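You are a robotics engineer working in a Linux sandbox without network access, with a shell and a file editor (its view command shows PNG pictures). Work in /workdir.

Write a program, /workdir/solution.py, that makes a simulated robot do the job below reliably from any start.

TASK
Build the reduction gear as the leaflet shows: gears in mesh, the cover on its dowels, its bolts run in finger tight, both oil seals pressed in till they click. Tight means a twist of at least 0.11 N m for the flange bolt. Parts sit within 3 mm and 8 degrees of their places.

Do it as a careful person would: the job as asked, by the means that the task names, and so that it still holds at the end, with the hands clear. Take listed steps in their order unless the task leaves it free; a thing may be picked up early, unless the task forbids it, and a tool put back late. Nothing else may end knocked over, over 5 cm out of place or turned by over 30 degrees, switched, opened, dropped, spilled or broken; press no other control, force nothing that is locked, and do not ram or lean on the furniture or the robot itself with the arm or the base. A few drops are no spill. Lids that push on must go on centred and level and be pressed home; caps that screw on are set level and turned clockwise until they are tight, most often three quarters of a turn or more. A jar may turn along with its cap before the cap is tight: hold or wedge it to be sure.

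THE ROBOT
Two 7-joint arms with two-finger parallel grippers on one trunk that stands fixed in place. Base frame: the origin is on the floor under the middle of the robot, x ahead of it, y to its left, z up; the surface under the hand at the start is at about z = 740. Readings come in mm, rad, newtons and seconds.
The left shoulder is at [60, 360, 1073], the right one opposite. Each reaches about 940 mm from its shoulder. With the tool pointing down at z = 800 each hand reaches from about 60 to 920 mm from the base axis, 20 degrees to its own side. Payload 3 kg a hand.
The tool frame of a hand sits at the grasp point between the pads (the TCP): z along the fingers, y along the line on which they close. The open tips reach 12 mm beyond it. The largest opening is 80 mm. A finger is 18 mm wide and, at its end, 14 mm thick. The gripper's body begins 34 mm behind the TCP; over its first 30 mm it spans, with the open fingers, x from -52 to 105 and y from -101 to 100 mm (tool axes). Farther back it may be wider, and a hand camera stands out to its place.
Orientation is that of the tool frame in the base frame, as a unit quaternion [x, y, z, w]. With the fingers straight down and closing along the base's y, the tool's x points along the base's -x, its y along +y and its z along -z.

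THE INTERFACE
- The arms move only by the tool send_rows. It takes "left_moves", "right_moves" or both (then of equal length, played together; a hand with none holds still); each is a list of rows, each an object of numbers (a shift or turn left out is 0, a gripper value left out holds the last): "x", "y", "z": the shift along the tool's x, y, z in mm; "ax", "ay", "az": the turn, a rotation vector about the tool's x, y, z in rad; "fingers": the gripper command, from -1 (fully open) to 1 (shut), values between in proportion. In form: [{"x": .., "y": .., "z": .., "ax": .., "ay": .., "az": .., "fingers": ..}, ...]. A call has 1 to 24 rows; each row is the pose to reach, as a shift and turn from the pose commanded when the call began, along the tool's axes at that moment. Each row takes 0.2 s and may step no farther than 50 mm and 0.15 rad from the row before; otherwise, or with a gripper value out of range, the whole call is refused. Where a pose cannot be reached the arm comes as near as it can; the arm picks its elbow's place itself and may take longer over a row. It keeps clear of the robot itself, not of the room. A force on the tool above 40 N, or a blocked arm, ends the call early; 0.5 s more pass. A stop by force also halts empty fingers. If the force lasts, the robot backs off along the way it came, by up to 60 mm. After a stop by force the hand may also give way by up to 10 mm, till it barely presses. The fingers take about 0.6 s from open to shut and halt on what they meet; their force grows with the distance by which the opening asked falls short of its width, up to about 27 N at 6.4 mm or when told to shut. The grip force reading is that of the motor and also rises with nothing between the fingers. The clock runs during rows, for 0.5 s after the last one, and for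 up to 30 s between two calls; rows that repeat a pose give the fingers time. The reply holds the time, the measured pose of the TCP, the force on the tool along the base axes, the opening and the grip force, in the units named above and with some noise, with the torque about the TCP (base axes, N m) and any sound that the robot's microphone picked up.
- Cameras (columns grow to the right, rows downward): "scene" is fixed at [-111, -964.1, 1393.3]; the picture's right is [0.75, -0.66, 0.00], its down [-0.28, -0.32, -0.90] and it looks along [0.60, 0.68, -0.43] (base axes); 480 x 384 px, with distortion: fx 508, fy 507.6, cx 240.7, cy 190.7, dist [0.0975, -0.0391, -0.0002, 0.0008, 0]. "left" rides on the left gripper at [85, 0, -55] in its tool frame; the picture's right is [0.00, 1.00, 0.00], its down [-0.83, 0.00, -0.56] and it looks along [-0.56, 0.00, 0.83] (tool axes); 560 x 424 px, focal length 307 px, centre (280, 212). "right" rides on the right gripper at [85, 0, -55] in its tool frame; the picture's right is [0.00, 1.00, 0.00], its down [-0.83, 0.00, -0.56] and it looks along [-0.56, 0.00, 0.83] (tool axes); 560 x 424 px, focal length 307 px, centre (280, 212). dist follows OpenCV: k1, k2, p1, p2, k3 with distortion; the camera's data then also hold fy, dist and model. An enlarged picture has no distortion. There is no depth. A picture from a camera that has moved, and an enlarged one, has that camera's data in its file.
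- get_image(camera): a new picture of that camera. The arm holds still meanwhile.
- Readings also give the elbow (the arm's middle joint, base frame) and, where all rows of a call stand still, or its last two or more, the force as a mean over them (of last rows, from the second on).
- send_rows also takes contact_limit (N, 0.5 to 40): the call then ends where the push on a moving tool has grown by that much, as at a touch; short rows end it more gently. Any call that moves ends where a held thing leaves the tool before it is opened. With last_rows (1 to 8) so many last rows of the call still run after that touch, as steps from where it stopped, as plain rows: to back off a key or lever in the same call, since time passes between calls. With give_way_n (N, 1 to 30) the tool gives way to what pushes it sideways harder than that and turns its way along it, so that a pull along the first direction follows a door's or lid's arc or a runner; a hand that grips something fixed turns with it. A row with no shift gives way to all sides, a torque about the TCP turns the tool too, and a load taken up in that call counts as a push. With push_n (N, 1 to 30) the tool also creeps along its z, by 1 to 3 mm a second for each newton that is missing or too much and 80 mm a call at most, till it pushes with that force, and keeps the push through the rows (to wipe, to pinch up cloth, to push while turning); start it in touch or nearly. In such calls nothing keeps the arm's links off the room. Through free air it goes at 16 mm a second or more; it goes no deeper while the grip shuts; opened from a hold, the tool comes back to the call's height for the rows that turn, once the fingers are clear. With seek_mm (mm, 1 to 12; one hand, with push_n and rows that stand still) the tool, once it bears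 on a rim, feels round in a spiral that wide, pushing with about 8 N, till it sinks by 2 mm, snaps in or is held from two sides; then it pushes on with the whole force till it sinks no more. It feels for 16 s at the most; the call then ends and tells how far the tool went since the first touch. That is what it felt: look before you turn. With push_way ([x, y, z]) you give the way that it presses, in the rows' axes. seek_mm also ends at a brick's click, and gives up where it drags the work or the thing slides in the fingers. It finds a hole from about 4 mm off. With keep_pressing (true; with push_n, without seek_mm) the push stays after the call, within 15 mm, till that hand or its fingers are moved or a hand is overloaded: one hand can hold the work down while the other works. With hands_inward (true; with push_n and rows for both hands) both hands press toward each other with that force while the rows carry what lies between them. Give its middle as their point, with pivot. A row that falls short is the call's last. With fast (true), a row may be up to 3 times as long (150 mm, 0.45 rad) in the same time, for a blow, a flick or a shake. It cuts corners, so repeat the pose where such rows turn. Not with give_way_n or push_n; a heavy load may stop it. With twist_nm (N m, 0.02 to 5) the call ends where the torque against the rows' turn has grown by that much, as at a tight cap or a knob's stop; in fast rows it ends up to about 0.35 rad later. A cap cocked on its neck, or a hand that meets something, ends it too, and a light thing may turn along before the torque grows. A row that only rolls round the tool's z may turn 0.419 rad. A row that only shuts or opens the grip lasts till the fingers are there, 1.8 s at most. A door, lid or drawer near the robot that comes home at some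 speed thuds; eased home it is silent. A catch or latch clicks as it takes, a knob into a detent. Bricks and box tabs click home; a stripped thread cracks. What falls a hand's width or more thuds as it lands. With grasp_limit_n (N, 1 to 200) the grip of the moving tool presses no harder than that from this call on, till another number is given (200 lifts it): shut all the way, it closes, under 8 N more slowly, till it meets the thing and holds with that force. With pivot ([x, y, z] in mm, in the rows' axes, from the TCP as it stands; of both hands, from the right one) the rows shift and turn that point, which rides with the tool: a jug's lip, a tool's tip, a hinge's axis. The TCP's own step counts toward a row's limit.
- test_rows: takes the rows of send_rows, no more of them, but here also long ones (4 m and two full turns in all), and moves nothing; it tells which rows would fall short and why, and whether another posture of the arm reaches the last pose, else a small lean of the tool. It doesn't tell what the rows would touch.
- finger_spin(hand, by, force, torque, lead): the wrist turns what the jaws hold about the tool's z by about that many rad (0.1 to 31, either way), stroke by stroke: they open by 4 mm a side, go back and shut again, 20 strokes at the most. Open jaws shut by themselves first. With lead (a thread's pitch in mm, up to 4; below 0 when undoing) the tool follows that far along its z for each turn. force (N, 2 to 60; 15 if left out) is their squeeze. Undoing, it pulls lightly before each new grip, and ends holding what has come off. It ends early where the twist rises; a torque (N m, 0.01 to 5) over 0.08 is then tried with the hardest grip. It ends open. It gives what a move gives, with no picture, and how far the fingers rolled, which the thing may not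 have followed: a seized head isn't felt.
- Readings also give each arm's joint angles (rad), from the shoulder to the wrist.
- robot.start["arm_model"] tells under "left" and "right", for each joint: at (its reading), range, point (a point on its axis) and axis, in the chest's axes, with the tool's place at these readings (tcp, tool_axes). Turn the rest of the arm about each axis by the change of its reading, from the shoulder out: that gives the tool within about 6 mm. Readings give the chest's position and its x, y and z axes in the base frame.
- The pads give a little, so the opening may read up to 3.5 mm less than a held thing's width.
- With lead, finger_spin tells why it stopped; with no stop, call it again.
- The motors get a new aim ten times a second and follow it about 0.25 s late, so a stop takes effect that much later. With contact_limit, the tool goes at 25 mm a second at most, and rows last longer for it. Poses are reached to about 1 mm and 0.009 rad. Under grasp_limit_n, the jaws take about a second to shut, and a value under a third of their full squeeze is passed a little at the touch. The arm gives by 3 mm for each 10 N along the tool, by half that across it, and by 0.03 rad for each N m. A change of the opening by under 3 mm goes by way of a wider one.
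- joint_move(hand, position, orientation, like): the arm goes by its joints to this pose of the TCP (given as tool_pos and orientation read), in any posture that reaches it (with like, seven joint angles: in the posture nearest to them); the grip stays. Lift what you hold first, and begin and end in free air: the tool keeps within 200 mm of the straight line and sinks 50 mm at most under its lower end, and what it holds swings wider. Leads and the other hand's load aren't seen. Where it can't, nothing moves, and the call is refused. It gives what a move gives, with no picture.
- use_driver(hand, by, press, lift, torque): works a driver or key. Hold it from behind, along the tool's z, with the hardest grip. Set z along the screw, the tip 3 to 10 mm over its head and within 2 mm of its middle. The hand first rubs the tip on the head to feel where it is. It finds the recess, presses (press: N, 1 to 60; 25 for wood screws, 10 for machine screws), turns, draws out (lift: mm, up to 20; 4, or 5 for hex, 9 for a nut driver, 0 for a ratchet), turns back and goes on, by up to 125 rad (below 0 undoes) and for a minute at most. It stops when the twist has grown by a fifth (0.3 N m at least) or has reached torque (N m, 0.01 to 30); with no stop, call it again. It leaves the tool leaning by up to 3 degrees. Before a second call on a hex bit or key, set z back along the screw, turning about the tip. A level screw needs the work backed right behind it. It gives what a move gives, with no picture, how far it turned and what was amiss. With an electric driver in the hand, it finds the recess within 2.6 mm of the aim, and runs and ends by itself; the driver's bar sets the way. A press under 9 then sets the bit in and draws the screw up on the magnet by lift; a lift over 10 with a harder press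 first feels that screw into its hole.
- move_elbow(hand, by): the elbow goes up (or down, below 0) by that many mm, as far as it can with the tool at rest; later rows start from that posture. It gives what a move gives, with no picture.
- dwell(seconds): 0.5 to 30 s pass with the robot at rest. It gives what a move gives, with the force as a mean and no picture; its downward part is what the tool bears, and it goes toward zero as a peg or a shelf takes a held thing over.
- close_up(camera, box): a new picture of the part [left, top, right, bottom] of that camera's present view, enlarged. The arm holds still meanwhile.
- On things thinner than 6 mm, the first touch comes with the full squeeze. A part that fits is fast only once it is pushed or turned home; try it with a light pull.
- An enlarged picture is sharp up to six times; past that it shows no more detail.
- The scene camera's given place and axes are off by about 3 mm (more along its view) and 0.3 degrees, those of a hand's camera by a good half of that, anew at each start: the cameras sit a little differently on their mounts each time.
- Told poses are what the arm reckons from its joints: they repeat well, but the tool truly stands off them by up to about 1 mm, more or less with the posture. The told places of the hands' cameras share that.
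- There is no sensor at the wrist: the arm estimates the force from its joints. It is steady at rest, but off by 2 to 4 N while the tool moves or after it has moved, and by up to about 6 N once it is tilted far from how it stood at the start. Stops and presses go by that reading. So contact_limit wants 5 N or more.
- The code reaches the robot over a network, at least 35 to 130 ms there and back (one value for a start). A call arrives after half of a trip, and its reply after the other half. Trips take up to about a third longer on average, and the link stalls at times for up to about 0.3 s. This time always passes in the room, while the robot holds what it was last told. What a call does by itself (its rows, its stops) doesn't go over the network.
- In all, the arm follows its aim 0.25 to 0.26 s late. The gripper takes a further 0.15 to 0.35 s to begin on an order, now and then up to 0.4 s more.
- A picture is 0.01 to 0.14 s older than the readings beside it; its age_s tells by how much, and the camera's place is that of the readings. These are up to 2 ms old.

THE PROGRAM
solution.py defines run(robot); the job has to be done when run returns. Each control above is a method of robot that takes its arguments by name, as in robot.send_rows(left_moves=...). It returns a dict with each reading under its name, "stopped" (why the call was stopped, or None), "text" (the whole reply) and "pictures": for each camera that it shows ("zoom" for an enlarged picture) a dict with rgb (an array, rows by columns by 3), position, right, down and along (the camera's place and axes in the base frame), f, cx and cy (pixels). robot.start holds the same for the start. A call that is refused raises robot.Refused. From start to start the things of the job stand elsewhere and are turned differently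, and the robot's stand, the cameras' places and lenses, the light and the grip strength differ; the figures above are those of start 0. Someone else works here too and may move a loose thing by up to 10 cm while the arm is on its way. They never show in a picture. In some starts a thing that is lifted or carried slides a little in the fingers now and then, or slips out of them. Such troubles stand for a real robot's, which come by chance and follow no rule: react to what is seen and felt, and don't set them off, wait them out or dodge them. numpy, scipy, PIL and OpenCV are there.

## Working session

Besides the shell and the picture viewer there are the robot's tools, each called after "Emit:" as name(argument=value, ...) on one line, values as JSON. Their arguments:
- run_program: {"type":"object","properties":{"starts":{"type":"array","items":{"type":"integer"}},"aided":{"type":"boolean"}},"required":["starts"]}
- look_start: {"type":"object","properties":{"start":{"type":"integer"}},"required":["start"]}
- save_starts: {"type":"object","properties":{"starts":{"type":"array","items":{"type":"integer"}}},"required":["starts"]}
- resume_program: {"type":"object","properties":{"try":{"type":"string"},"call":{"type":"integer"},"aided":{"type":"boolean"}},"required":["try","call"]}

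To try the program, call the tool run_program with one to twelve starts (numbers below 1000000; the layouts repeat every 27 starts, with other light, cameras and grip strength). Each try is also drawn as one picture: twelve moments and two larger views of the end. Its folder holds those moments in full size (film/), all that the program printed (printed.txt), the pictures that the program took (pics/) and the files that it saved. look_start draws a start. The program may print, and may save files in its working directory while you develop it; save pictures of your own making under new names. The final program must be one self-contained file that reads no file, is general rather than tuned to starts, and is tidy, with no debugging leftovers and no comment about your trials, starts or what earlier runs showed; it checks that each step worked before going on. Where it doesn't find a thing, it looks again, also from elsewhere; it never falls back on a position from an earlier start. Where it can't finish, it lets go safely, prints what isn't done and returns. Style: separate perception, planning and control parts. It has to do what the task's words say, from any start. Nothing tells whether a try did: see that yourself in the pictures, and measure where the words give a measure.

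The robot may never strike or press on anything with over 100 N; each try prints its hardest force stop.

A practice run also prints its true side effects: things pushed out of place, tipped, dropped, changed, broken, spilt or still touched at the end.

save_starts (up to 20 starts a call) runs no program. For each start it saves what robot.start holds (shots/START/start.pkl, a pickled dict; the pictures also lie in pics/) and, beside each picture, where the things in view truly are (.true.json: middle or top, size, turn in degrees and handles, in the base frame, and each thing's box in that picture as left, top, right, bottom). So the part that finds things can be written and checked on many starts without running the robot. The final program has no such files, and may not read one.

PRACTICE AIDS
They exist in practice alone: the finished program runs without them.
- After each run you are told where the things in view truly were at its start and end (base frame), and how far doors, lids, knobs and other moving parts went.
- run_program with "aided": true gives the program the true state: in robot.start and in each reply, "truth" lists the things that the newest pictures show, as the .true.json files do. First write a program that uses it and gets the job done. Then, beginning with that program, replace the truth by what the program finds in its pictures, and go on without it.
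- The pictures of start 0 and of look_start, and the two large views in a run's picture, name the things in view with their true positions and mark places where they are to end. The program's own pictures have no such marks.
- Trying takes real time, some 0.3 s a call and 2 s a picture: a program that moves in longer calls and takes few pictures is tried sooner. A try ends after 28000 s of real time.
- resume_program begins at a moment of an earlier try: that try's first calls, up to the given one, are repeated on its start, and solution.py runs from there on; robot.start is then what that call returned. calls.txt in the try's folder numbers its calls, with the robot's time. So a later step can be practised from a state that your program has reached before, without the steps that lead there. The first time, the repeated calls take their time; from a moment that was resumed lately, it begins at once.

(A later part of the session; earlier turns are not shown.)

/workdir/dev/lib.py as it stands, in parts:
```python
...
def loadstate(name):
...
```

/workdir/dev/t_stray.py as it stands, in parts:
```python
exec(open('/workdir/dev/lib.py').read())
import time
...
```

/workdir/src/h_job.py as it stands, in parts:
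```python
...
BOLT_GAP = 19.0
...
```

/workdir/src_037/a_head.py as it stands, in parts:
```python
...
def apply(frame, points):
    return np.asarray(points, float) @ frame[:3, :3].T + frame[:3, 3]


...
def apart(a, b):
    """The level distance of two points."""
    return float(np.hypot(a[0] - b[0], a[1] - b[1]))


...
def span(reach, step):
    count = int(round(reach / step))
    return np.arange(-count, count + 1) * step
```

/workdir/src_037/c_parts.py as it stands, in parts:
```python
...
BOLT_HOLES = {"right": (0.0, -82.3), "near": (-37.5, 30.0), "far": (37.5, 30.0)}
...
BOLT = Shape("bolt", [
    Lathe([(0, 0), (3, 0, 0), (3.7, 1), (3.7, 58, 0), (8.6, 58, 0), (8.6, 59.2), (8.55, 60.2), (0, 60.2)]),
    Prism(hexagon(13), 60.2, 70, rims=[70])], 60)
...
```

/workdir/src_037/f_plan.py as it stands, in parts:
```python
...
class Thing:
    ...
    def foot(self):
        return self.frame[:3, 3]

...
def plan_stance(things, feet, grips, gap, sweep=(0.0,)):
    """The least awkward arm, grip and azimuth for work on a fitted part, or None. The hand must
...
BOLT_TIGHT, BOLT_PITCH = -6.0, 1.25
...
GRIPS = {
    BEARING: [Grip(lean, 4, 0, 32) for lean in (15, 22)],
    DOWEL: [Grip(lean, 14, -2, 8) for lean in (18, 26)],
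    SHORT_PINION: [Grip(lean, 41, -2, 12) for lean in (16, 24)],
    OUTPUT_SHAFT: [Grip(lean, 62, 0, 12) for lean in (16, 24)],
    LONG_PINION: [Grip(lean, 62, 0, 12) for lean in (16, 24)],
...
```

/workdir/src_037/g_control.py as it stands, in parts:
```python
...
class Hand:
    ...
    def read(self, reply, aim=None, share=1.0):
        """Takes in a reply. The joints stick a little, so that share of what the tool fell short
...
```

Emit:
run_program(starts=[63,64,65,66,67,68,69,70])

```text
start 63: the program ran to its end; ended at 1340 s after 713 calls; force stops 0; side effects: none; picture: runs/037_start63/film.png
truly, at the start (base frame, mm): shaft bearing middle [645.0, 170.0, 745.0], turned -102.0 degrees; shaft bearing middle [743.0, 175.0, 745.0], turned -99.0 degrees; shaft bearing middle [573.0, 114.0, 745.0], turned -59.0 degrees; shaft bearing middle [718.0, 236.0, 745.0], turned -96.0 degrees; shaft bearing middle [614.0, 249.0, 745.0], turned -83.0 degrees; shaft bearing middle [685.0, 293.0, 745.0], turned -76.0 degrees; long pinion shaft middle [843.0, 315.0, 788.0], turned -95.0 degrees; short pinion shaft middle [832.0, 192.0, 771.0], turned -95.0 degrees; output shaft middle [838.0, 253.0, 788.0], turned -95.0 degrees; large gear middle [705.0, 438.0, 747.0], turned -108.0 degrees; large gear middle [921.0, 385.0, 747.0], turned -95.0 degrees; spacer sleeve middle [735.0, -378.0, 747.0], turned -112.0 degrees; gear cover middle [876.0, -256.0, 776.0], turned -88.0 degrees; dowel pin middle [654.0, -89.0, 758.0], turned -68.0 degrees; dowel pin middle [670.0, -130.0, 758.0], turned -68.0 degrees; flange bolt middle [742.0, -190.0, 779.0], turned -69.0 degrees
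truly, at the end (base frame, mm): shaft bearing middle [790.0, 38.0, 764.0], turned -58.0 degrees; shaft bearing middle [790.0, -38.0, 804.0], turned -112.0 degrees; short pinion shaft middle [836.0, 130.0, 752.0], turned -13.0 degrees; output shaft middle [790.0, -38.0, 803.0], turned -113.0 degrees; large gear middle [705.0, 438.0, 747.0], turned -108.0 degrees; gear cover middle [787.0, -5.0, 800.0], turned -90.0 degrees; dowel pin middle [746.0, -20.0, 764.0], turned -76.0 degrees; flange bolt middle [916.0, 34.0, 747.0], turned 30.0 degrees; flange bolt middle [753.0, 30.0, 792.0], turned 13.0 degrees; flange bolt middle [790.0, -82.0, 792.0], turned 1.0 degrees; oil seal middle [604.0, -317.0, 745.0], turned -85.0 degrees; oil seal middle [790.0, -38.0, 826.0], turned 12.0 degrees; bolt holder middle [759.0, -235.0, 757.0], turned -69.0 degrees; shaft holder middle [838.0, 254.0, 747.0], turned -95.0 degrees; dowel holder middle [662.0, -109.0, 746.0], turned -68.0 degrees

start 64: the program ran to its end; ended at 2080 s after 1086 calls; force stops 0; side effects: none; picture: runs/037_start64/film.png
truly, at the start (base frame, mm): shaft bearing middle [600.0, 128.0, 745.0], turned -61.0 degrees; shaft bearing middle [597.0, 41.0, 745.0], turned -117.0 degrees; shaft bearing middle [622.0, 212.0, 745.0], turned -85.0 degrees; shaft bearing middle [760.0, 157.0, 745.0], turned -117.0 degrees; shaft bearing middle [683.0, 177.0, 745.0], turned -71.0 degrees; shaft bearing middle [751.0, 246.0, 745.0], turned -103.0 degrees; long pinion shaft middle [839.0, 312.0, 788.0], turned -87.0 degrees; short pinion shaft middle [845.0, 188.0, 771.0], turned -87.0 degrees; output shaft middle [842.0, 250.0, 788.0], turned -87.0 degrees; large gear middle [605.0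, 382.0, 747.0], turned -104.0 degrees; large gear middle [688.0, 412.0, 747.0], turned -79.0 degrees; spacer sleeve middle [766.0, -319.0, 747.0], turned -79.0 degrees; gear cover middle [846.0, -269.0, 776.0], turned -92.0 degrees; dowel pin middle [632.0, -179.0, 758.0], turned -122.0 degrees; dowel pin middle [609.0, -217.0, 758.0], turned -122.0 degrees; flange bolt middle [713.0, -308.0, 779.0], turned -91.0 degrees
truly, at the end (base frame, mm): shaft bearing middle [790.0, 38.0, 807.0], turned -93.0 degrees; long pinion shaft middle [790.0, 38.0, 803.0], turned -118.0 degrees; output shaft middle [790.0, -38.0, 803.0], turned -110.0 degrees; gear cover middle [786.0, -5.0, 800.0], turned -90.0 degrees; dowel pin middle [790.0, 71.0, 764.0], turned -76.0 degrees; dowel pin middle [746.0, -20.0, 764.0], turned -125.0 degrees; flange bolt middle [828.0, 30.0, 792.0], turned 84.0 degrees; flange bolt middle [753.0, 30.0, 792.0], turned 16.0 degrees; flange bolt middle [790.0, -82.0, 792.0], turned 0.0 degrees; oil seal middle [790.0, 39.0, 826.0], turned -48.0 degrees; oil seal middle [790.0, -38.0, 826.0], turned 0.0 degrees; bolt holder middle [713.0, -356.0, 757.0], turned -91.0 degrees; dowel holder middle [621.0, -198.0, 746.0], turned -122.0 degrees; shaft holder middle [842.0, 250.0, 747.0], turned -87.0 degrees

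start 65: the program ran to its end; ended at 1681 s after 869 calls; force stops 0; side effects: none; picture: runs/037_start65/film.png
truly, at the start (base frame, mm): shaft bearing middle [673.0, 119.0, 745.0], turned -95.0 degrees; shaft bearing middle [639.0, 32.0, 745.0], turned -97.0 degrees; shaft bearing middle [634.0, 211.0, 745.0], turned -87.0 degrees; shaft bearing middle [856.0, 219.0, 745.0], turned -61.0 degrees; shaft bearing middle [574.0, 188.0, 745.0], turned -77.0 degrees; shaft bearing middle [714.0, 193.0, 745.0], turned -69.0 degrees; long pinion shaft middle [785.0, 285.0, 788.0], turned -91.0 degrees; short pinion shaft middle [783.0, 161.0, 771.0], turned -91.0 degrees; output shaft middle [784.0, 223.0, 788.0], turned -91.0 degrees; large gear middle [595.0, 369.0, 747.0], turned -95.0 degrees; large gear middle [914.0, 343.0, 747.0], turned -66.0 degrees; spacer sleeve middle [725.0, -255.0, 747.0], turned -125.0 degrees; gear cover middle [852.0, -238.0, 776.0], turned -73.0 degrees; dowel pin middle [597.0, -75.0, 758.0], turned -56.0 degrees; dowel pin middle [622.0, -111.0, 758.0], turned -56.0 degrees; flange bolt middle [734.0, -339.0, 779.0], turned -89.0 degrees
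truly, at the end (base frame, mm): shaft bearing middle [790.0, 38.0, 807.0], turned -87.0 degrees; long pinion shaft middle [790.0, 38.0, 803.0], turned -123.0 degrees; output shaft middle [790.0, -38.0, 803.0], turned -106.0 degrees; gear cover middle [787.0, -5.0, 800.0], turned -90.0 degrees; dowel pin middle [790.0, 72.0, 764.0], turned -129.0 degrees; dowel pin middle [746.0, -20.0, 764.0], turned -69.0 degrees; flange bolt middle [911.0, -25.0, 747.0], turned -63.0 degrees; flange bolt middle [753.0, 30.0, 792.0], turned 15.0 degrees; flange bolt middle [790.0, -82.0, 792.0], turned 0.0 degrees; oil seal middle [790.0, -38.0, 826.0], turned -4.0 degrees; oil seal middle [790.0, 38.0, 826.0], turned -6.0 degrees; bolt holder middle [735.0, -387.0, 757.0], turned -89.0 degrees; shaft holder middle [784.0, 223.0, 747.0], turned -91.0 degrees; dowel holder middle [609.0, -93.0, 746.0], turned -56.0 degrees

start 66: the program ran to its end; ended at 1968 s after 1014 calls; force stops 0; side effects: none; picture: runs/037_start66/film.png
truly, at the start (base frame, mm): shaft bearing middle [646.0, 81.0, 745.0], turned -72.0 degrees; shaft bearing middle [681.0, 163.0, 745.0], turned -105.0 degrees; shaft bearing middle [617.0, 212.0, 745.0], turned -106.0 degrees; shaft bearing middle [727.0, 220.0, 745.0], turned -92.0 degrees; shaft bearing middle [593.0, 307.0, 745.0], turned -119.0 degrees; shaft bearing middle [659.0, 304.0, 745.0], turned -111.0 degrees; long pinion shaft middle [869.0, 298.0, 788.0], turned -111.0 degrees; short pinion shaft middle [824.0, 183.0, 771.0], turned -111.0 degrees; output shaft middle [846.0, 241.0, 788.0], turned -111.0 degrees; large gear middle [712.0, 431.0, 747.0], turned -82.0 degrees; large gear middle [811.0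, 433.0, 747.0], turned -120.0 degrees; spacer sleeve middle [720.0, -325.0, 747.0], turned -121.0 degrees; gear cover middle [894.0, -242.0, 776.0], turned -86.0 degrees; dowel pin middle [639.0, -72.0, 758.0], turned -77.0 degrees; dowel pin middle [649.0, -115.0, 758.0], turned -77.0 degrees; flange bolt middle [760.0, -176.0, 779.0], turned -95.0 degrees
truly, at the end (base frame, mm): shaft bearing middle [790.0, 38.0, 807.0], turned -115.0 degrees; long pinion shaft middle [790.0, 38.0, 803.0], turned -129.0 degrees; output shaft middle [790.0, -38.0, 803.0], turned 112.0 degrees; gear cover middle [786.0, -5.0, 800.0], turned -90.0 degrees; dowel pin middle [790.0, 71.0, 764.0], turned -146.0 degrees; dowel pin middle [746.0, -20.0, 764.0], turned -83.0 degrees; flange bolt middle [790.0, -82.0, 792.0], turned -58.0 degrees; flange bolt middle [753.0, 30.0, 792.0], turned 17.0 degrees; flange bolt middle [827.0, 30.0, 792.0], turned 10.0 degrees; oil seal middle [790.0, 39.0, 826.0], turned -13.0 degrees; oil seal middle [790.0, -38.0, 826.0], turned -24.0 degrees; bolt holder middle [756.0, -224.0, 757.0], turned -95.0 degrees; shaft holder middle [846.0, 240.0, 747.0], turned -111.0 degrees; dowel holder middle [644.0, -94.0, 746.0], turned -77.0 degrees

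start 67: the program ran to its end; ended at 1518 s after 775 calls; force stops 0; side effects: none; picture: runs/037_start67/film.png
truly, at the start (base frame, mm): shaft bearing middle [584.0, 61.0, 745.0], turned -108.0 degrees; shaft bearing middle [612.0, 117.0, 745.0], turned -86.0 degrees; shaft bearing middle [647.0, 245.0, 745.0], turned -73.0 degrees; shaft bearing middle [660.0, 180.0, 745.0], turned -73.0 degrees; shaft bearing middle [735.0, 253.0, 745.0], turned -90.0 degrees; shaft bearing middle [602.0, 171.0, 745.0], turned -91.0 degrees; long pinion shaft middle [804.0, 304.0, 788.0], turned -87.0 degrees; short pinion shaft middle [810.0, 180.0, 771.0], turned -87.0 degrees; output shaft middle [807.0, 242.0, 788.0], turned -87.0 degrees; large gear middle [675.0, 387.0, 747.0], turned -117.0 degrees; large gear middle [915.0, 415.0, 747.0], turned -79.0 degrees; spacer sleeve middle [800.0, -382.0, 747.0], turned -95.0 degrees; gear cover middle [854.0, -254.0, 776.0], turned -120.0 degrees; dowel pin middle [700.0, -180.0, 758.0], turned -117.0 degrees; dowel pin middle [680.0, -219.0, 758.0], turned -117.0 degrees; flange bolt middle [723.0, -329.0, 779.0], turned -97.0 degrees
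truly, at the end (base frame, mm): shaft bearing middle [790.0, 38.0, 764.0], turned -54.0 degrees; shaft bearing middle [612.0, 117.0, 745.0], turned -86.0 degrees; shaft bearing middle [735.0, 253.0, 745.0], turned -90.0 degrees; shaft bearing middle [790.0, -38.0, 804.0], turned -115.0 degrees; long pinion shaft middle [804.0, 304.0, 788.0], turned -87.0 degrees; short pinion shaft middle [848.0, 151.0, 753.0], turned 3.0 degrees; output shaft middle [790.0, -38.0, 803.0], turned -111.0 degrees; large gear middle [675.0, 387.0, 747.0], turned -117.0 degrees; large gear middle [915.0, 415.0, 747.0], turned -79.0 degrees; gear cover middle [787.0, -5.0, 800.0], turned -90.0 degrees; dowel pin middle [746.0, -20.0, 764.0], turned -124.0 degrees; flange bolt middle [828.0, 30.0, 792.0], turned -54.0 degrees; flange bolt middle [753.0, 30.0, 792.0], turned 14.0 degrees; flange bolt middle [790.0, -82.0, 798.0], turned -56.0 degrees; oil seal middle [573.0, -211.0, 745.0], turned -101.0 degrees; oil seal middle [790.0, -38.0, 826.0], turned -6.0 degrees

start 68: the program ran to its end; ended at 2359 s after 1030 calls; force stops 0; side effects: none; picture: runs/037_start68/film.png
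truly, at the start (base frame, mm): shaft bearing middle [619.0, 83.0, 745.0], turned -104.0 degrees; shaft bearing middle [668.0, 140.0, 745.0], turned -99.0 degrees; shaft bearing middle [618.0, 218.0, 745.0], turned -98.0 degrees; shaft bearing middle [704.0, 206.0, 745.0], turned -79.0 degrees; shaft bearing middle [665.0, 315.0, 745.0], turned -76.0 degrees; shaft bearing middle [727.0, 317.0, 745.0], turned -68.0 degrees; long pinion shaft middle [869.0, 309.0, 788.0], turned -118.0 degrees; short pinion shaft middle [811.0, 199.0, 771.0], turned -118.0 degrees; output shaft middle [840.0, 254.0, 788.0], turned -118.0 degrees; large gear middle [590.0, 400.0, 747.0], turned -106.0 degrees; large gear middle [860.0, 402.0, 747.0], turned -77.0 degrees; spacer sleeve middle [848.0, -413.0, 747.0], turned -79.0 degrees; gear cover middle [819.0, -232.0, 776.0], turned -90.0 degrees; dowel pin middle [614.0, -123.0, 758.0], turned -79.0 degrees; dowel pin middle [622.0, -166.0, 758.0], turned -79.0 degrees; flange bolt middle [729.0, -283.0, 779.0], turned -93.0 degrees
truly, at the end (base frame, mm): shaft bearing middle [790.0, 38.0, 764.0], turned -49.0 degrees; shaft bearing middle [618.0, 218.0, 745.0], turned -98.0 degrees; shaft bearing middle [704.0, 206.0, 745.0], turned -79.0 degrees; shaft bearing middle [790.0, -38.0, 804.0], turned -112.0 degrees; long pinion shaft middle [869.0, 309.0, 788.0], turned -118.0 degrees; short pinion shaft middle [899.0, 182.0, 753.0], turned 30.0 degrees; output shaft middle [790.0, -38.0, 803.0], turned -113.0 degrees; large gear middle [590.0, 400.0, 747.0], turned -106.0 degrees; large gear middle [860.0, 402.0, 747.0], turned -77.0 degrees; gear cover middle [787.0, -5.0, 800.0], turned -90.0 degrees; dowel pin middle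 [746.0, -20.0, 764.0], turned -79.0 degrees; flange bolt middle [828.0, 30.0, 792.0], turned 9.0 degrees; flange bolt middle [753.0, 30.0, 792.0], turned 15.0 degrees; flange bolt middle [790.0, -82.0, 792.0], turned -75.0 degrees; oil seal middle [682.0, -218.0, 745.0], turned -101.0 degrees; oil seal middle [790.0, -38.0, 826.0], turned -53.0 degrees

start 69: the program ran to its end; ended at 2015 s after 1061 calls; force stops 0; side effects: none; picture: runs/037_start69/film.png
truly, at the start (base frame, mm): shaft bearing middle [632.0, 48.0, 745.0], turned -51.0 degrees; shaft bearing middle [684.0, 162.0, 745.0], turned -88.0 degrees; shaft bearing middle [588.0, 225.0, 745.0], turned -61.0 degrees; shaft bearing middle [711.0, 250.0, 745.0], turned -99.0 degrees; shaft bearing middle [624.0, 293.0, 745.0], turned -107.0 degrees; shaft bearing middle [616.0, 164.0, 745.0], turned -87.0 degrees; long pinion shaft middle [794.0, 308.0, 788.0], turned -84.0 degrees; short pinion shaft middle [807.0, 185.0, 771.0], turned -84.0 degrees; output shaft middle [800.0, 247.0, 788.0], turned -84.0 degrees; large gear middle [657.0, 429.0, 747.0], turned -128.0 degrees; large gear middle [909.0, 361.0, 747.0], turned -61.0 degrees; spacer sleeve middle [848.0, -419.0, 747.0], turned -97.0 degrees; gear cover middle [844.0, -263.0, 776.0], turned -88.0 degrees; dowel pin middle [618.0, -160.0, 758.0], turned -89.0 degrees; dowel pin middle [619.0, -204.0, 758.0], turned -89.0 degrees; flange bolt middle [716.0, -289.0, 779.0], turned -112.0 degrees
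truly, at the end (base frame, mm): shaft bearing middle [790.0, 38.0, 807.0], turned -73.0 degrees; long pinion shaft middle [790.0, 38.0, 803.0], turned -91.0 degrees; output shaft middle [790.0, -39.0, 803.0], turned -100.0 degrees; gear cover middle [787.0, -5.0, 800.0], turned -90.0 degrees; dowel pin middle [790.0, 72.0, 764.0], turned -34.0 degrees; dowel pin middle [746.0, -20.0, 764.0], turned 9.0 degrees; flange bolt middle [790.0, -82.0, 792.0], turned -59.0 degrees; flange bolt middle [753.0, 30.0, 792.0], turned -155.0 degrees; flange bolt middle [828.0, 30.0, 792.0], turned 9.0 degrees; oil seal middle [790.0, -38.0, 826.0], turned -23.0 degrees; oil seal middle [790.0, 39.0, 826.0], turned 3.0 degrees; bolt holder middle [698.0, -334.0, 757.0], turned -112.0 degrees; dowel holder middle [618.0, -182.0, 746.0], turned -89.0 degrees; shaft holder middle [800.0, 247.0, 747.0], turned -84.0 degrees

start 70: the program ran to its end; ended at 1542 s after 798 calls; force stops 0; side effects: none; picture: runs/037_start70/film.png
truly, at the start (base frame, mm): shaft bearing middle [641.0, 112.0, 745.0], turned -123.0 degrees; shaft bearing middle [700.0, 157.0, 745.0], turned -74.0 degrees; shaft bearing middle [624.0, 176.0, 745.0], turned -77.0 degrees; shaft bearing middle [711.0, 216.0, 745.0], turned -115.0 degrees; shaft bearing middle [585.0, 299.0, 745.0], turned -58.0 degrees; shaft bearing middle [735.0, 303.0, 745.0], turned -84.0 degrees; long pinion shaft middle [825.0, 324.0, 788.0], turned -102.0 degrees; short pinion shaft middle [799.0, 203.0, 771.0], turned -102.0 degrees; output shaft middle [812.0, 263.0, 788.0], turned -102.0 degrees; large gear middle [627.0, 370.0, 747.0], turned -88.0 degrees; large gear middle [711.0, 376.0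, 747.0], turned -69.0 degrees; spacer sleeve middle [747.0, -330.0, 747.0], turned -93.0 degrees; gear cover middle [881.0, -259.0, 776.0], turned -92.0 degrees; dowel pin middle [576.0, -52.0, 758.0], turned -96.0 degrees; dowel pin middle [572.0, -96.0, 758.0], turned -96.0 degrees; flange bolt middle [732.0, -177.0, 779.0], turned -75.0 degrees
truly, at the end (base frame, mm): shaft bearing middle [790.0, 38.0, 764.0], turned -31.0 degrees; shaft bearing middle [790.0, -38.0, 807.0], turned -94.0 degrees; shaft bearing middle [585.0, 299.0, 745.0], turned -58.0 degrees; long pinion shaft middle [959.0, 42.0, 753.0], turned -15.0 degrees; output shaft middle [790.0, -38.0, 803.0], turned -123.0 degrees; gear cover middle [787.0, -5.0, 800.0], turned -90.0 degrees; dowel pin middle [757.0, 96.0, 754.0], turned 52.0 degrees; dowel pin middle [746.0, -20.0, 764.0], turned -110.0 degrees; flange bolt middle [753.0, 30.0, 792.0], turned 15.0 degrees; flange bolt middle [790.0, -82.0, 792.0], turned 1.0 degrees; flange bolt middle [845.0, -103.0, 756.0], turned -33.0 degrees; oil seal middle [702.0, -375.0, 745.0], turned -57.0 degrees; oil seal middle [790.0, -38.0, 826.0], turned -25.0 degrees; bolt holder middle [744.0, -223.0, 757.0], turned -75.0 degrees; shaft holder middle [812.0, 263.0, 747.0], turned -102.0 degrees; dowel holder middle [574.0, -74.0, 746.0], turned -95.0 degrees
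```

```bash
cd /workdir; for s in 63 64 65 66 67 68 69 70; do echo "#### $s"; grep -E "DROPPED|FAILED|slipped|^END|Traceback|Error|not where" runs/037_start$s/log.txt | grep -v "dropped on" | sed -E 's/\.[0-9]+//g; s/ +/ /g; s/from.*near/near/' | cut -c1-120; done
```

```text
#### 63
DROPPED dowel row 6 of 9 near [791 69 817]
DROPPED short pinion shaft row 3 of 9 near [804 55 849]
FAILED middle shaft no arm can bring the short pinion shaft to its place
DROPPED bolt row 6 of 12 near [808 -25 937]
FAILED far bolt no arm can bring the bolt to its place
END call 713 t 1340 wall 1839
#### 64
lower output bearing: the bearing is not where it was
DROPPED dowel row 2 of 12 near [696 -78 818]
DROPPED short pinion shaft row 3 of 9 near [808 55 849]
sleeve: the sleeve is not where it was
DROPPED bolt row 9 of 16 near [797 -54 936]
END call 1086 t 2079 wall 2622
#### 65
DROPPED dowel row 8 of 11 near [791. 71 817]
DROPPED sleeve row 3 of 13 near [ 740 -200 890]
DROPPED long pinion shaft row 4 of 12 near [786 150 888]
DROPPED bolt row 11 of 17 near [812 -27 934]
FAILED far bolt no arm can bring the bolt to its place
END call 869 t 1681 wall 2431
#### 66
DROPPED dowel row 6 of 9 near [790 70 817]
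DROPPED output shaft row 3 of 14 near [824. 129 902]
DROPPED sleeve row 6 of 15 near [ 753 -181 889 ]
DROPPED bolt row 7 of 13 near [ 754 -170 916 ]
END call 1014 t 1967 wall 2650
#### 67
DROPPED dowel row 6 of 11 near [782 44 817 ]
DROPPED short pinion shaft row 6 of 9 near [792 -1 848]
FAILED middle shaft no arm can bring the short pinion shaft to its place
DROPPED sleeve row 10 of 17 near [ 795 -123 890]
FAILED right bolt no arm has room to turn the bolt
DROPPED bolt row 3 of 18 near [ 746 -250 936]
END call 775 t 1518 wall 2010
#### 68
DROPPED dowel row 6 of 12 near [758 35 817]
DROPPED short pinion shaft row 4 of 9 near [795 29 849]
FAILED middle shaft a short pinion shaft is nowhere to be seen
DROPPED output shaft row 9 of 12 near [790 -37 871]
DROPPED bolt row 10 of 15 near [ 783 -110 915]
END call 1030 t 2358 wall 3284
#### 69
DROPPED dowel row 7 of 10 near [746 -17 816]
DROPPED output shaft row 2 of 14 near [797 162 903]
DROPPED sleeve row 5 of 19 near [ 831 -309 889]
DROPPED bolt row 7 of 17 near [ 727 -136 914]
END call 1061 t 2015 wall 2679
#### 70
DROPPED dowel row 2 of 11 near [673 2 816]
lower gear: the gear is not where it was
DROPPED long pinion shaft row 9 of 13 near [791 39 887]
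FAILED input shaft no arm can bring the long pinion shaft to its place
DROPPED bolt row 8 of 11 near [790 -82 916]
FAILED far bolt no arm can bring the bolt to its place
END call 798 t 1542 wall 2361
```

```bash
cd /workdir; python dev/b2.py 037_start63 14 "middle shaft" "far bolt"; python dev/b2.py 037_start65 14 "far bolt"; python dev/b2.py 037_start67 14 "middle shaft" "right bolt"; python dev/b2.py 037_start68 24 "middle shaft"; python dev/b2.py 037_start70 14 "input shaft" "far bolt" dowel
```

```text
== middle shaft 14
 plan left SP strain 23.9 lean 16 pick 10 place -12
DROPPED SP row 3 of 9 from [831.7 191.7 744.3] near [804.0 55.2 849.4]
 search0236 left guesses 3 3 s [845. 128. 754.] | [843. 120. 754.] | [843. 126. 754.]
 v0240_32 stray SP 0.16 [ 52 200 6 ] yaw 3 tilt [ 3 -57 ]
 v0244_33 stray SP 0.51 [ 56 105 -5] yaw -22 tilt [-2 54]
 plan_step 18 s
 v0248_35 stray SP 0.52 [ 56 105 -4] yaw -22 tilt [-2 54]
 SHOVE left SP strain 14.1 by [-31.9 -1.4 0. ] from [878.9 132.7 760. ]
 plan_step 17 s
 v0258_37 stray SP 0.51 [ 24 109 -4] yaw -33 tilt [17 52]
 SHOVE left SP strain 11.1 by [15.2 -4.9 0. ] from [796.7 142.0 754.7]
 plan_step NONE 4 s
 plan_step NONE 4 s
FAILED middle shaft no arm can bring the SP to its place
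== far bolt 8
 plan right bolt strain 50.4 lean 28 pick -9 place 12
DROPPED bolt row 6 of 12 from [ 741.7 -189.5 744.5 ] near [808.1 -25.0 937.0]
 search0679 right guesses 3 2 s [927. 20. 749.] | [927. 20. 749.] | [829. 154. 749.]
 v0683_68 stray bolt 0.23 [ -18 -217 7] yaw 21 tilt [-19 52]
 v0687_69 stray bolt 0.50 [101 59 -20] yaw 40 tilt [ 39 -41]
 plan_step NONE 23 s
 plan_step NONE 15 s
FAILED far bolt no arm can bring the bolt to its place
== far bolt 9
 plan right bolt strain 50.5 lean 28 pick -29 place 12
 [798 send_rows t=1505.0] heard: thud
DROPPED bolt row 11 of 17 from [ 733.5 -338.8 744.2] near [812.4 -27.3 934.9]
 search0810 right guesses 2 2 s [917. -32. 749.] | [921. -34. 749.]
 v0814_96 stray bolt 0.28 [ -36 -387 12] yaw 6 tilt [-0 56]
 v0818_98 stray bolt 0.58 [ 91 -7 -19] yaw 49 tilt [ 48 -30]
 plan_step NONE 8 s
 plan_step NONE 8 s
FAILED far bolt no arm can bring the bolt to its place
== middle shaft 8
 plan left SP strain 24.0 lean 16 pick 18 place -12
DROPPED SP row 6 of 9 from [810.9 179.5 744.3] near [792.7 -1.0 848.6]
 search0235 left guesses 3 2 s [847. 152. 754.] | [847. 150. 754.] | [849. 152. 754.]
 v0239_35 stray SP 0.12 [ 37 191 25] yaw -23 tilt [ 2 -43]
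 v0243_36 stray SP 0.53 [ 73 170 -4] yaw -137 tilt [-33 -43]
 plan_step NONE 3 s
 plan_step NONE 3 s
FAILED middle shaft no arm can bring the SP to its place
== right bolt 3
 plan right bolt strain 37.9 lean 10 pick -37 place 4
 v0380_63 seated bolt 0.75 [ 0 -82 0] yaw 94 tilt [0. 0.]
FAILED right bolt no arm has room to turn the bolt
== middle shaft 17
 plan left SP strain 23.9 lean 16 pick 5 place -12
DROPPED SP row 4 of 9 from [810.9 200.3 744.6] near [795.6 29.2 849.7]
 search0252 left guesses 2 8 s [889. 164. 754.] | [911. 192. 764.]
 v0256_36 stray SP 0.08 [ 23 197 -9] yaw 61 tilt [-49 26]
 v0260_37 stray SP 0.25 [ 91 164 -3] yaw -101 tilt [39 38]
 v0264_38 stray SP 0.27 [ 91 164 -3] yaw -100 tilt [39 38]
 search0275 right guesses 2 3 s [ 727. -380. 828.] | [ 729. -334. 828.]
 v0279_40 stray SP 0.18 [ -71 -376 6 ] yaw 16 tilt [ 6 -4]
 v0283_41 stray SP 0.22 [ -96 -329 69] yaw 143 tilt [55 -2]
 search0294 left guesses 1 1 s [889. 164. 754.]
 v0298_43 stray SP 0.25 [ 91 164 -4] yaw -51 tilt [39 38]
 search0309 right guesses 15 2 s [759. -6. 778.] | [807. -14. 778.] | [ 685. -306. 754.] | [ 703. -358. 788.] | [ 753. -282. 754.] | [961. 120. 754.]
 v0313_45 stray SP 0.17 [-59 8 11] yaw 46 tilt [ 21 -36]
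 v0317_46 stray SP 0.13 [ 0 -22 5 ] yaw 36 tilt [ 4 40]
 v0321_47 stray SP 0.13 [-110 -318 24] yaw 141 tilt [55 -2]
 v0325_49 stray SP 0.10 [ -93 -354 -4] yaw 46 tilt [-34 1]
FAILED middle shaft a SP is nowhere to be seen
== left dowel 11
 plan left dowel strain 24.4 lean 18 pick -24 place -52
DROPPED dowel row 2 of 11 from [576.1 -52.0 744.3 ] near [673.1 2.9 816.7]
 search0128 left guesses 4 1 s [645. -14. 744.] | [645. -14. 744.] | [805. 208. 776.] | [655. -10. 744.]
 v0132_14 stray dowel 0.35 [-216 -51 -37] yaw -3 tilt [ 4 -1]
 v0136_15 stray dowel 0.50 [-129 -6 -20] yaw -65 tilt [-51 -25]
 v0140_17 stray dowel 0.47 [-129 -6 -20] yaw -65 tilt [-51 -25]
 plan left dowel strain 23.6 lean 20 pick -63 place -23 DETOUR to [660.4 12.8 744. ]
 v0154_19 stray dowel 0.53 [-127 10 -17] yaw -24 tilt [-24 -51]
 plan left dowel strain 37.0 lean -40 pick 66 place 116
 v0173_24 seated dowel 0.11 [ -0 72 -14] yaw 21 tilt [ 0 -0]
left dowel: the dowel is not in its seat
== input shaft 8
 plan left LP strain 22.3 lean 16 pick 9 place 1
DROPPED LP row 9 of 13 from [824.4 323.9 744.1] near [791.2 39.2 887.9]
 search0353 left guesses 4 4 s [961. 46. 754.] | [961. 46. 754.] | [755. 94. 764.] | [753. 96. 764.]
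 v0357_59 stray LP 0.19 [ 41 270 9] yaw -26 tilt [12 54]
 v0361_60 stray LP 0.50 [180 83 -2] yaw -23 tilt [-14 -54]
 plan_step NONE 88 s
 plan_step NONE 130 s
FAILED input shaft no arm can bring the LP to its place
== far bolt 3
 plan_step NONE 27 s
 plan_step NONE 26 s
FAILED far bolt no arm can bring the bolt to its place
```

```bash
cd /workdir; for f in runs/0[23]*/log.txt; do n=$(grep -c "slipped" $f); p=$(grep -c "^  plan [lr]" $f); [ $p -gt 4 ] && echo -n "$(basename $(dirname $f) | sed 's/start//'):$n/$p "; done; echo; grep -B4 "slipped" runs/0[23]*/log.txt | grep -E "slipped|gap 0|thud" | sed -E 's/runs.//; s/.log.txt//' | cut -c1-110; sed -n '/== left dowel/,/== near dowel/p' runs/037_start70/log.txt | tail -22 | cut -c1-150
```

```text
022_0:0/5 026_0:0/5 027_27:0/22 027_28:0/20 027_29:0/20 027_30:0/13 027_31:0/15 027_33:0/20 027_34:0/20 028_35:0/9 028_36:0/9 028_38:0/9 028_39:0/9 028_40:0/9 033_37:0/21 033_41:2/22 033_42:1/21 033_43:2/22 034_44:1/20 034_45:0/22 034_46:1/14 034_54:0/17 034_55:1/16 034_56:1/25 035_57:0/19 035_58:0/35 035_59:0/27 035_60:0/27 035_61:0/29 035_62:0/18 037_63:0/15 037_64:0/26 037_65:0/23 037_66:0/25 037_67:0/19 037_68:0/20 037_69:0/26 037_70:0/20 
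033_start41-  73 gap 0 -> 30.4 gf 24.7 F [ 0.2 -1.4  0.5]
033_start41:lower output bearing: the bearing slipped out of the fingers
033_start41-  364 gap 0 -> 30.4 gf 24.6 F [ 0.  -1.1  0.3]
033_start41-    [366 send_rows t=567.3] heard: thud | stopped in row 13 (left hand): the held thing left the t
033_start41:upper output bearing: the bearing slipped out of the fingers
033_start42-  270 gap 0 -> 16.4 gf 43.9 F [ 1.3 -3.2  0.9]
033_start42-    [272 send_rows t=427.7] heard: thud | stopped in row 10 (right hand): the held thing left the 
033_start42:sleeve: the sleeve slipped out of the fingers
033_start43-  263 gap 0 -> 11.7 gf 28.2 F [-0.2  0.1  0. ]
033_start43:input shaft: the long pinion shaft slipped out of the fingers
033_start43-  308 gap 0 -> 30.4 gf 27.9 F [-1.6 -0.5 -1.1]
033_start43:upper middle bearing: the bearing slipped out of the fingers
034_start44-  73 gap 0 -> 30.2 gf 44.2 F [-0.6  0.1  0.4]
034_start44:lower output bearing: the bearing slipped out of the fingers
034_start46-  229 gap 0 -> 11.3 gf 23.9 F [-1.   1.5 -1. ]
034_start46:middle shaft: the short pinion shaft slipped out of the fingers
034_start55-  1118 gap 0 -> 11.2 gf 27.2 F [ 0.2 -1.6  1.5]
034_start55:output shaft: the output shaft slipped out of the fingers
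034_start56-  52 gap 0 -> 30.6 gf 28.3 F [-0.1  0.3  2.4]
034_start56:lower middle bearing: the bearing slipped out of the fingers
  144 gap 0 -> 26.9 gf 27.8 F [ 1.3 -0.8 -0.4]
  148 lower err [-0.67  0.25 -0.24] F [0.2 0.2 2.4]
  149 gap 32.0 -> 31.8 gf 0.0 F [ 1.1 -0.9  0.2]
     middle [656.61  -1.06 744.58] axis [-0.42 -0.9  -0.13]
  v0154_19 stray dowel 0.53 [-127.48   10.77  -17.03] yaw -24.5 tilt [-24.15 -51.42]
  v0154_20 refine dowel 0.48 [-128.02   10.83  -19.43] yaw -23.5 tilt [-22.81 -52.56]
  plan left dowel strain 37.0 lean -40 pick 66 place 116 
  156 lower err [-0.14 -0.22  0.49] F [ 0.8 -2.2 -0.2] j [ 0.98  1.18 -0.37  1.16 -0.49  1.23 -0.94] bend 76
  157 lower err [0.46 0.38 0.19] F [ 0.8 -1.5 -0.4] j [ 0.98  1.19 -0.37  1.15 -0.49  1.23 -0.94] bend 76
  158 gap 0 -> 6.7 gf 28.1 F [ 0.6 -2.  -0.3]
  v0161_21 held dowel 0.73 moved [-0.21 -0.31 -0.3 ] turned [-0.99 -1.05 -0.  ] gap 6.7
  v0162_22 refine base 0.76 [-0.88  0.98 -0.2 ] yaw 0.0 tilt [-0.02  0.04]
  166 lower err [-0.36  0.17 -0.09] F [ 1.2 -2.6 -1. ] j [ 0.05  1.02  0.38  1.46  0.68  0.32 -1.55] bend 29
  167 gap 12.0 -> 11.8 gf 0.1 F [-0.1 -1.3 -1.8]
  v0171_23 seated dowel 0.20 [ -0.9   72.45 -14.59] yaw 21.0 tilt [ 0.15 -0.43]
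  v0173_24 seated dowel 0.11 [ -0.89  72.43 -14.33] yaw 21.0 tilt [ 0.36 -0.45]
left dowel: the dowel is not in its seat
  174 gap 80.0 -> 79.7 gf 0.1 F [ 0.2 -1.1  0.4]
  v0176_25 seated dowel 0.83 [  0.08  71.47 -13.55] yaw -0.0 tilt [0.18 0.11]
  v0177_26 seated dowel 0.83 [  0.08  71.49 -13.69] yaw -0.0 tilt [0.12 0.15]
STATE s04 call 180 t 297.2 wall 413
== near dowel
```

```bash
cd /workdir; cat > /tmp/t.py <<'EOF'
exec(open('/workdir/dev/lib.py').read())
st=loadstate('037_start67/fail15');things=st['things'];B=st['base'];bolt=st['fitted']['right bolt']
print([(t.kind.name,t.foot.round(),t.stray) for t in things])
feet=[apply(B,(*BOLT_HOLES['right'],h)) for h in (0,BOLT_TIGHT)]
for drop in [None]+[t for t in things if apart(t.foot,feet[0])<250 and t is not bolt]:
    r=plan_stance([t for t in things if t is not bolt and t is not drop],feet,GRIPS[BOLT],BOLT_GAP,span(35,5))
    print(drop and drop.kind.name,r and (r[0],r[1].lean,r[2]))
EOF
python /tmp/t.py
```

```text
[('base and its clamps', array([791.,   0., 764.]), False), ('fixture', array([791.,  -5., 740.]), False), ('leaflet', array([982., 117., 740.]), False), ('bolt rack', array([ 718., -376.,  740.]), False), ('bolt', array([ 723., -328.,  744.]), False), ('bolt', array([ 718., -376.,  744.]), False), ('dowel rack', array([ 690., -198.,  740.]), False), ('shaft rack', array([808., 240., 740.]), False), ('long pinion shaft', array([804., 302., 744.]), False), ('bearing', array([736., 253., 740.]), False), ('bearing', array([612., 116., 740.]), False), ('gear', array([916., 415., 740.]), False), ('gear', array([675., 387., 740.]), False), ('seal', array([ 637., -288.,  740.]), False), ('seal', array([ 574., -210.,  740.]), False), ('bearing', array([791.,   0., 759.]), False), ('bearing', array([791., -38.,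 759.]), False), ('bearing', array([791.,  39., 759.]), False), ('dowel', array([791.,  72., 750.]), False), ('dowel', array([747., -20., 750.]), False), ('short pinion shaft', array([864., 170., 759.]), True), ('output shaft', array([791., -38., 759.]), False), ('sleeve', array([791., -38., 786.]), False), ('bearing', array([791., -38., 801.]), False), ('cover', array([791.,   0., 764.]), False), ('bolt', array([791., -82., 764.]), False)]
None None
base and its clamps None
fixture None
dowel rack None
bearing None
bearing None
bearing None
dowel None
dowel None
output shaft (-1.0, 20, np.int64(-40))
sleeve None
bearing None
cover None
```

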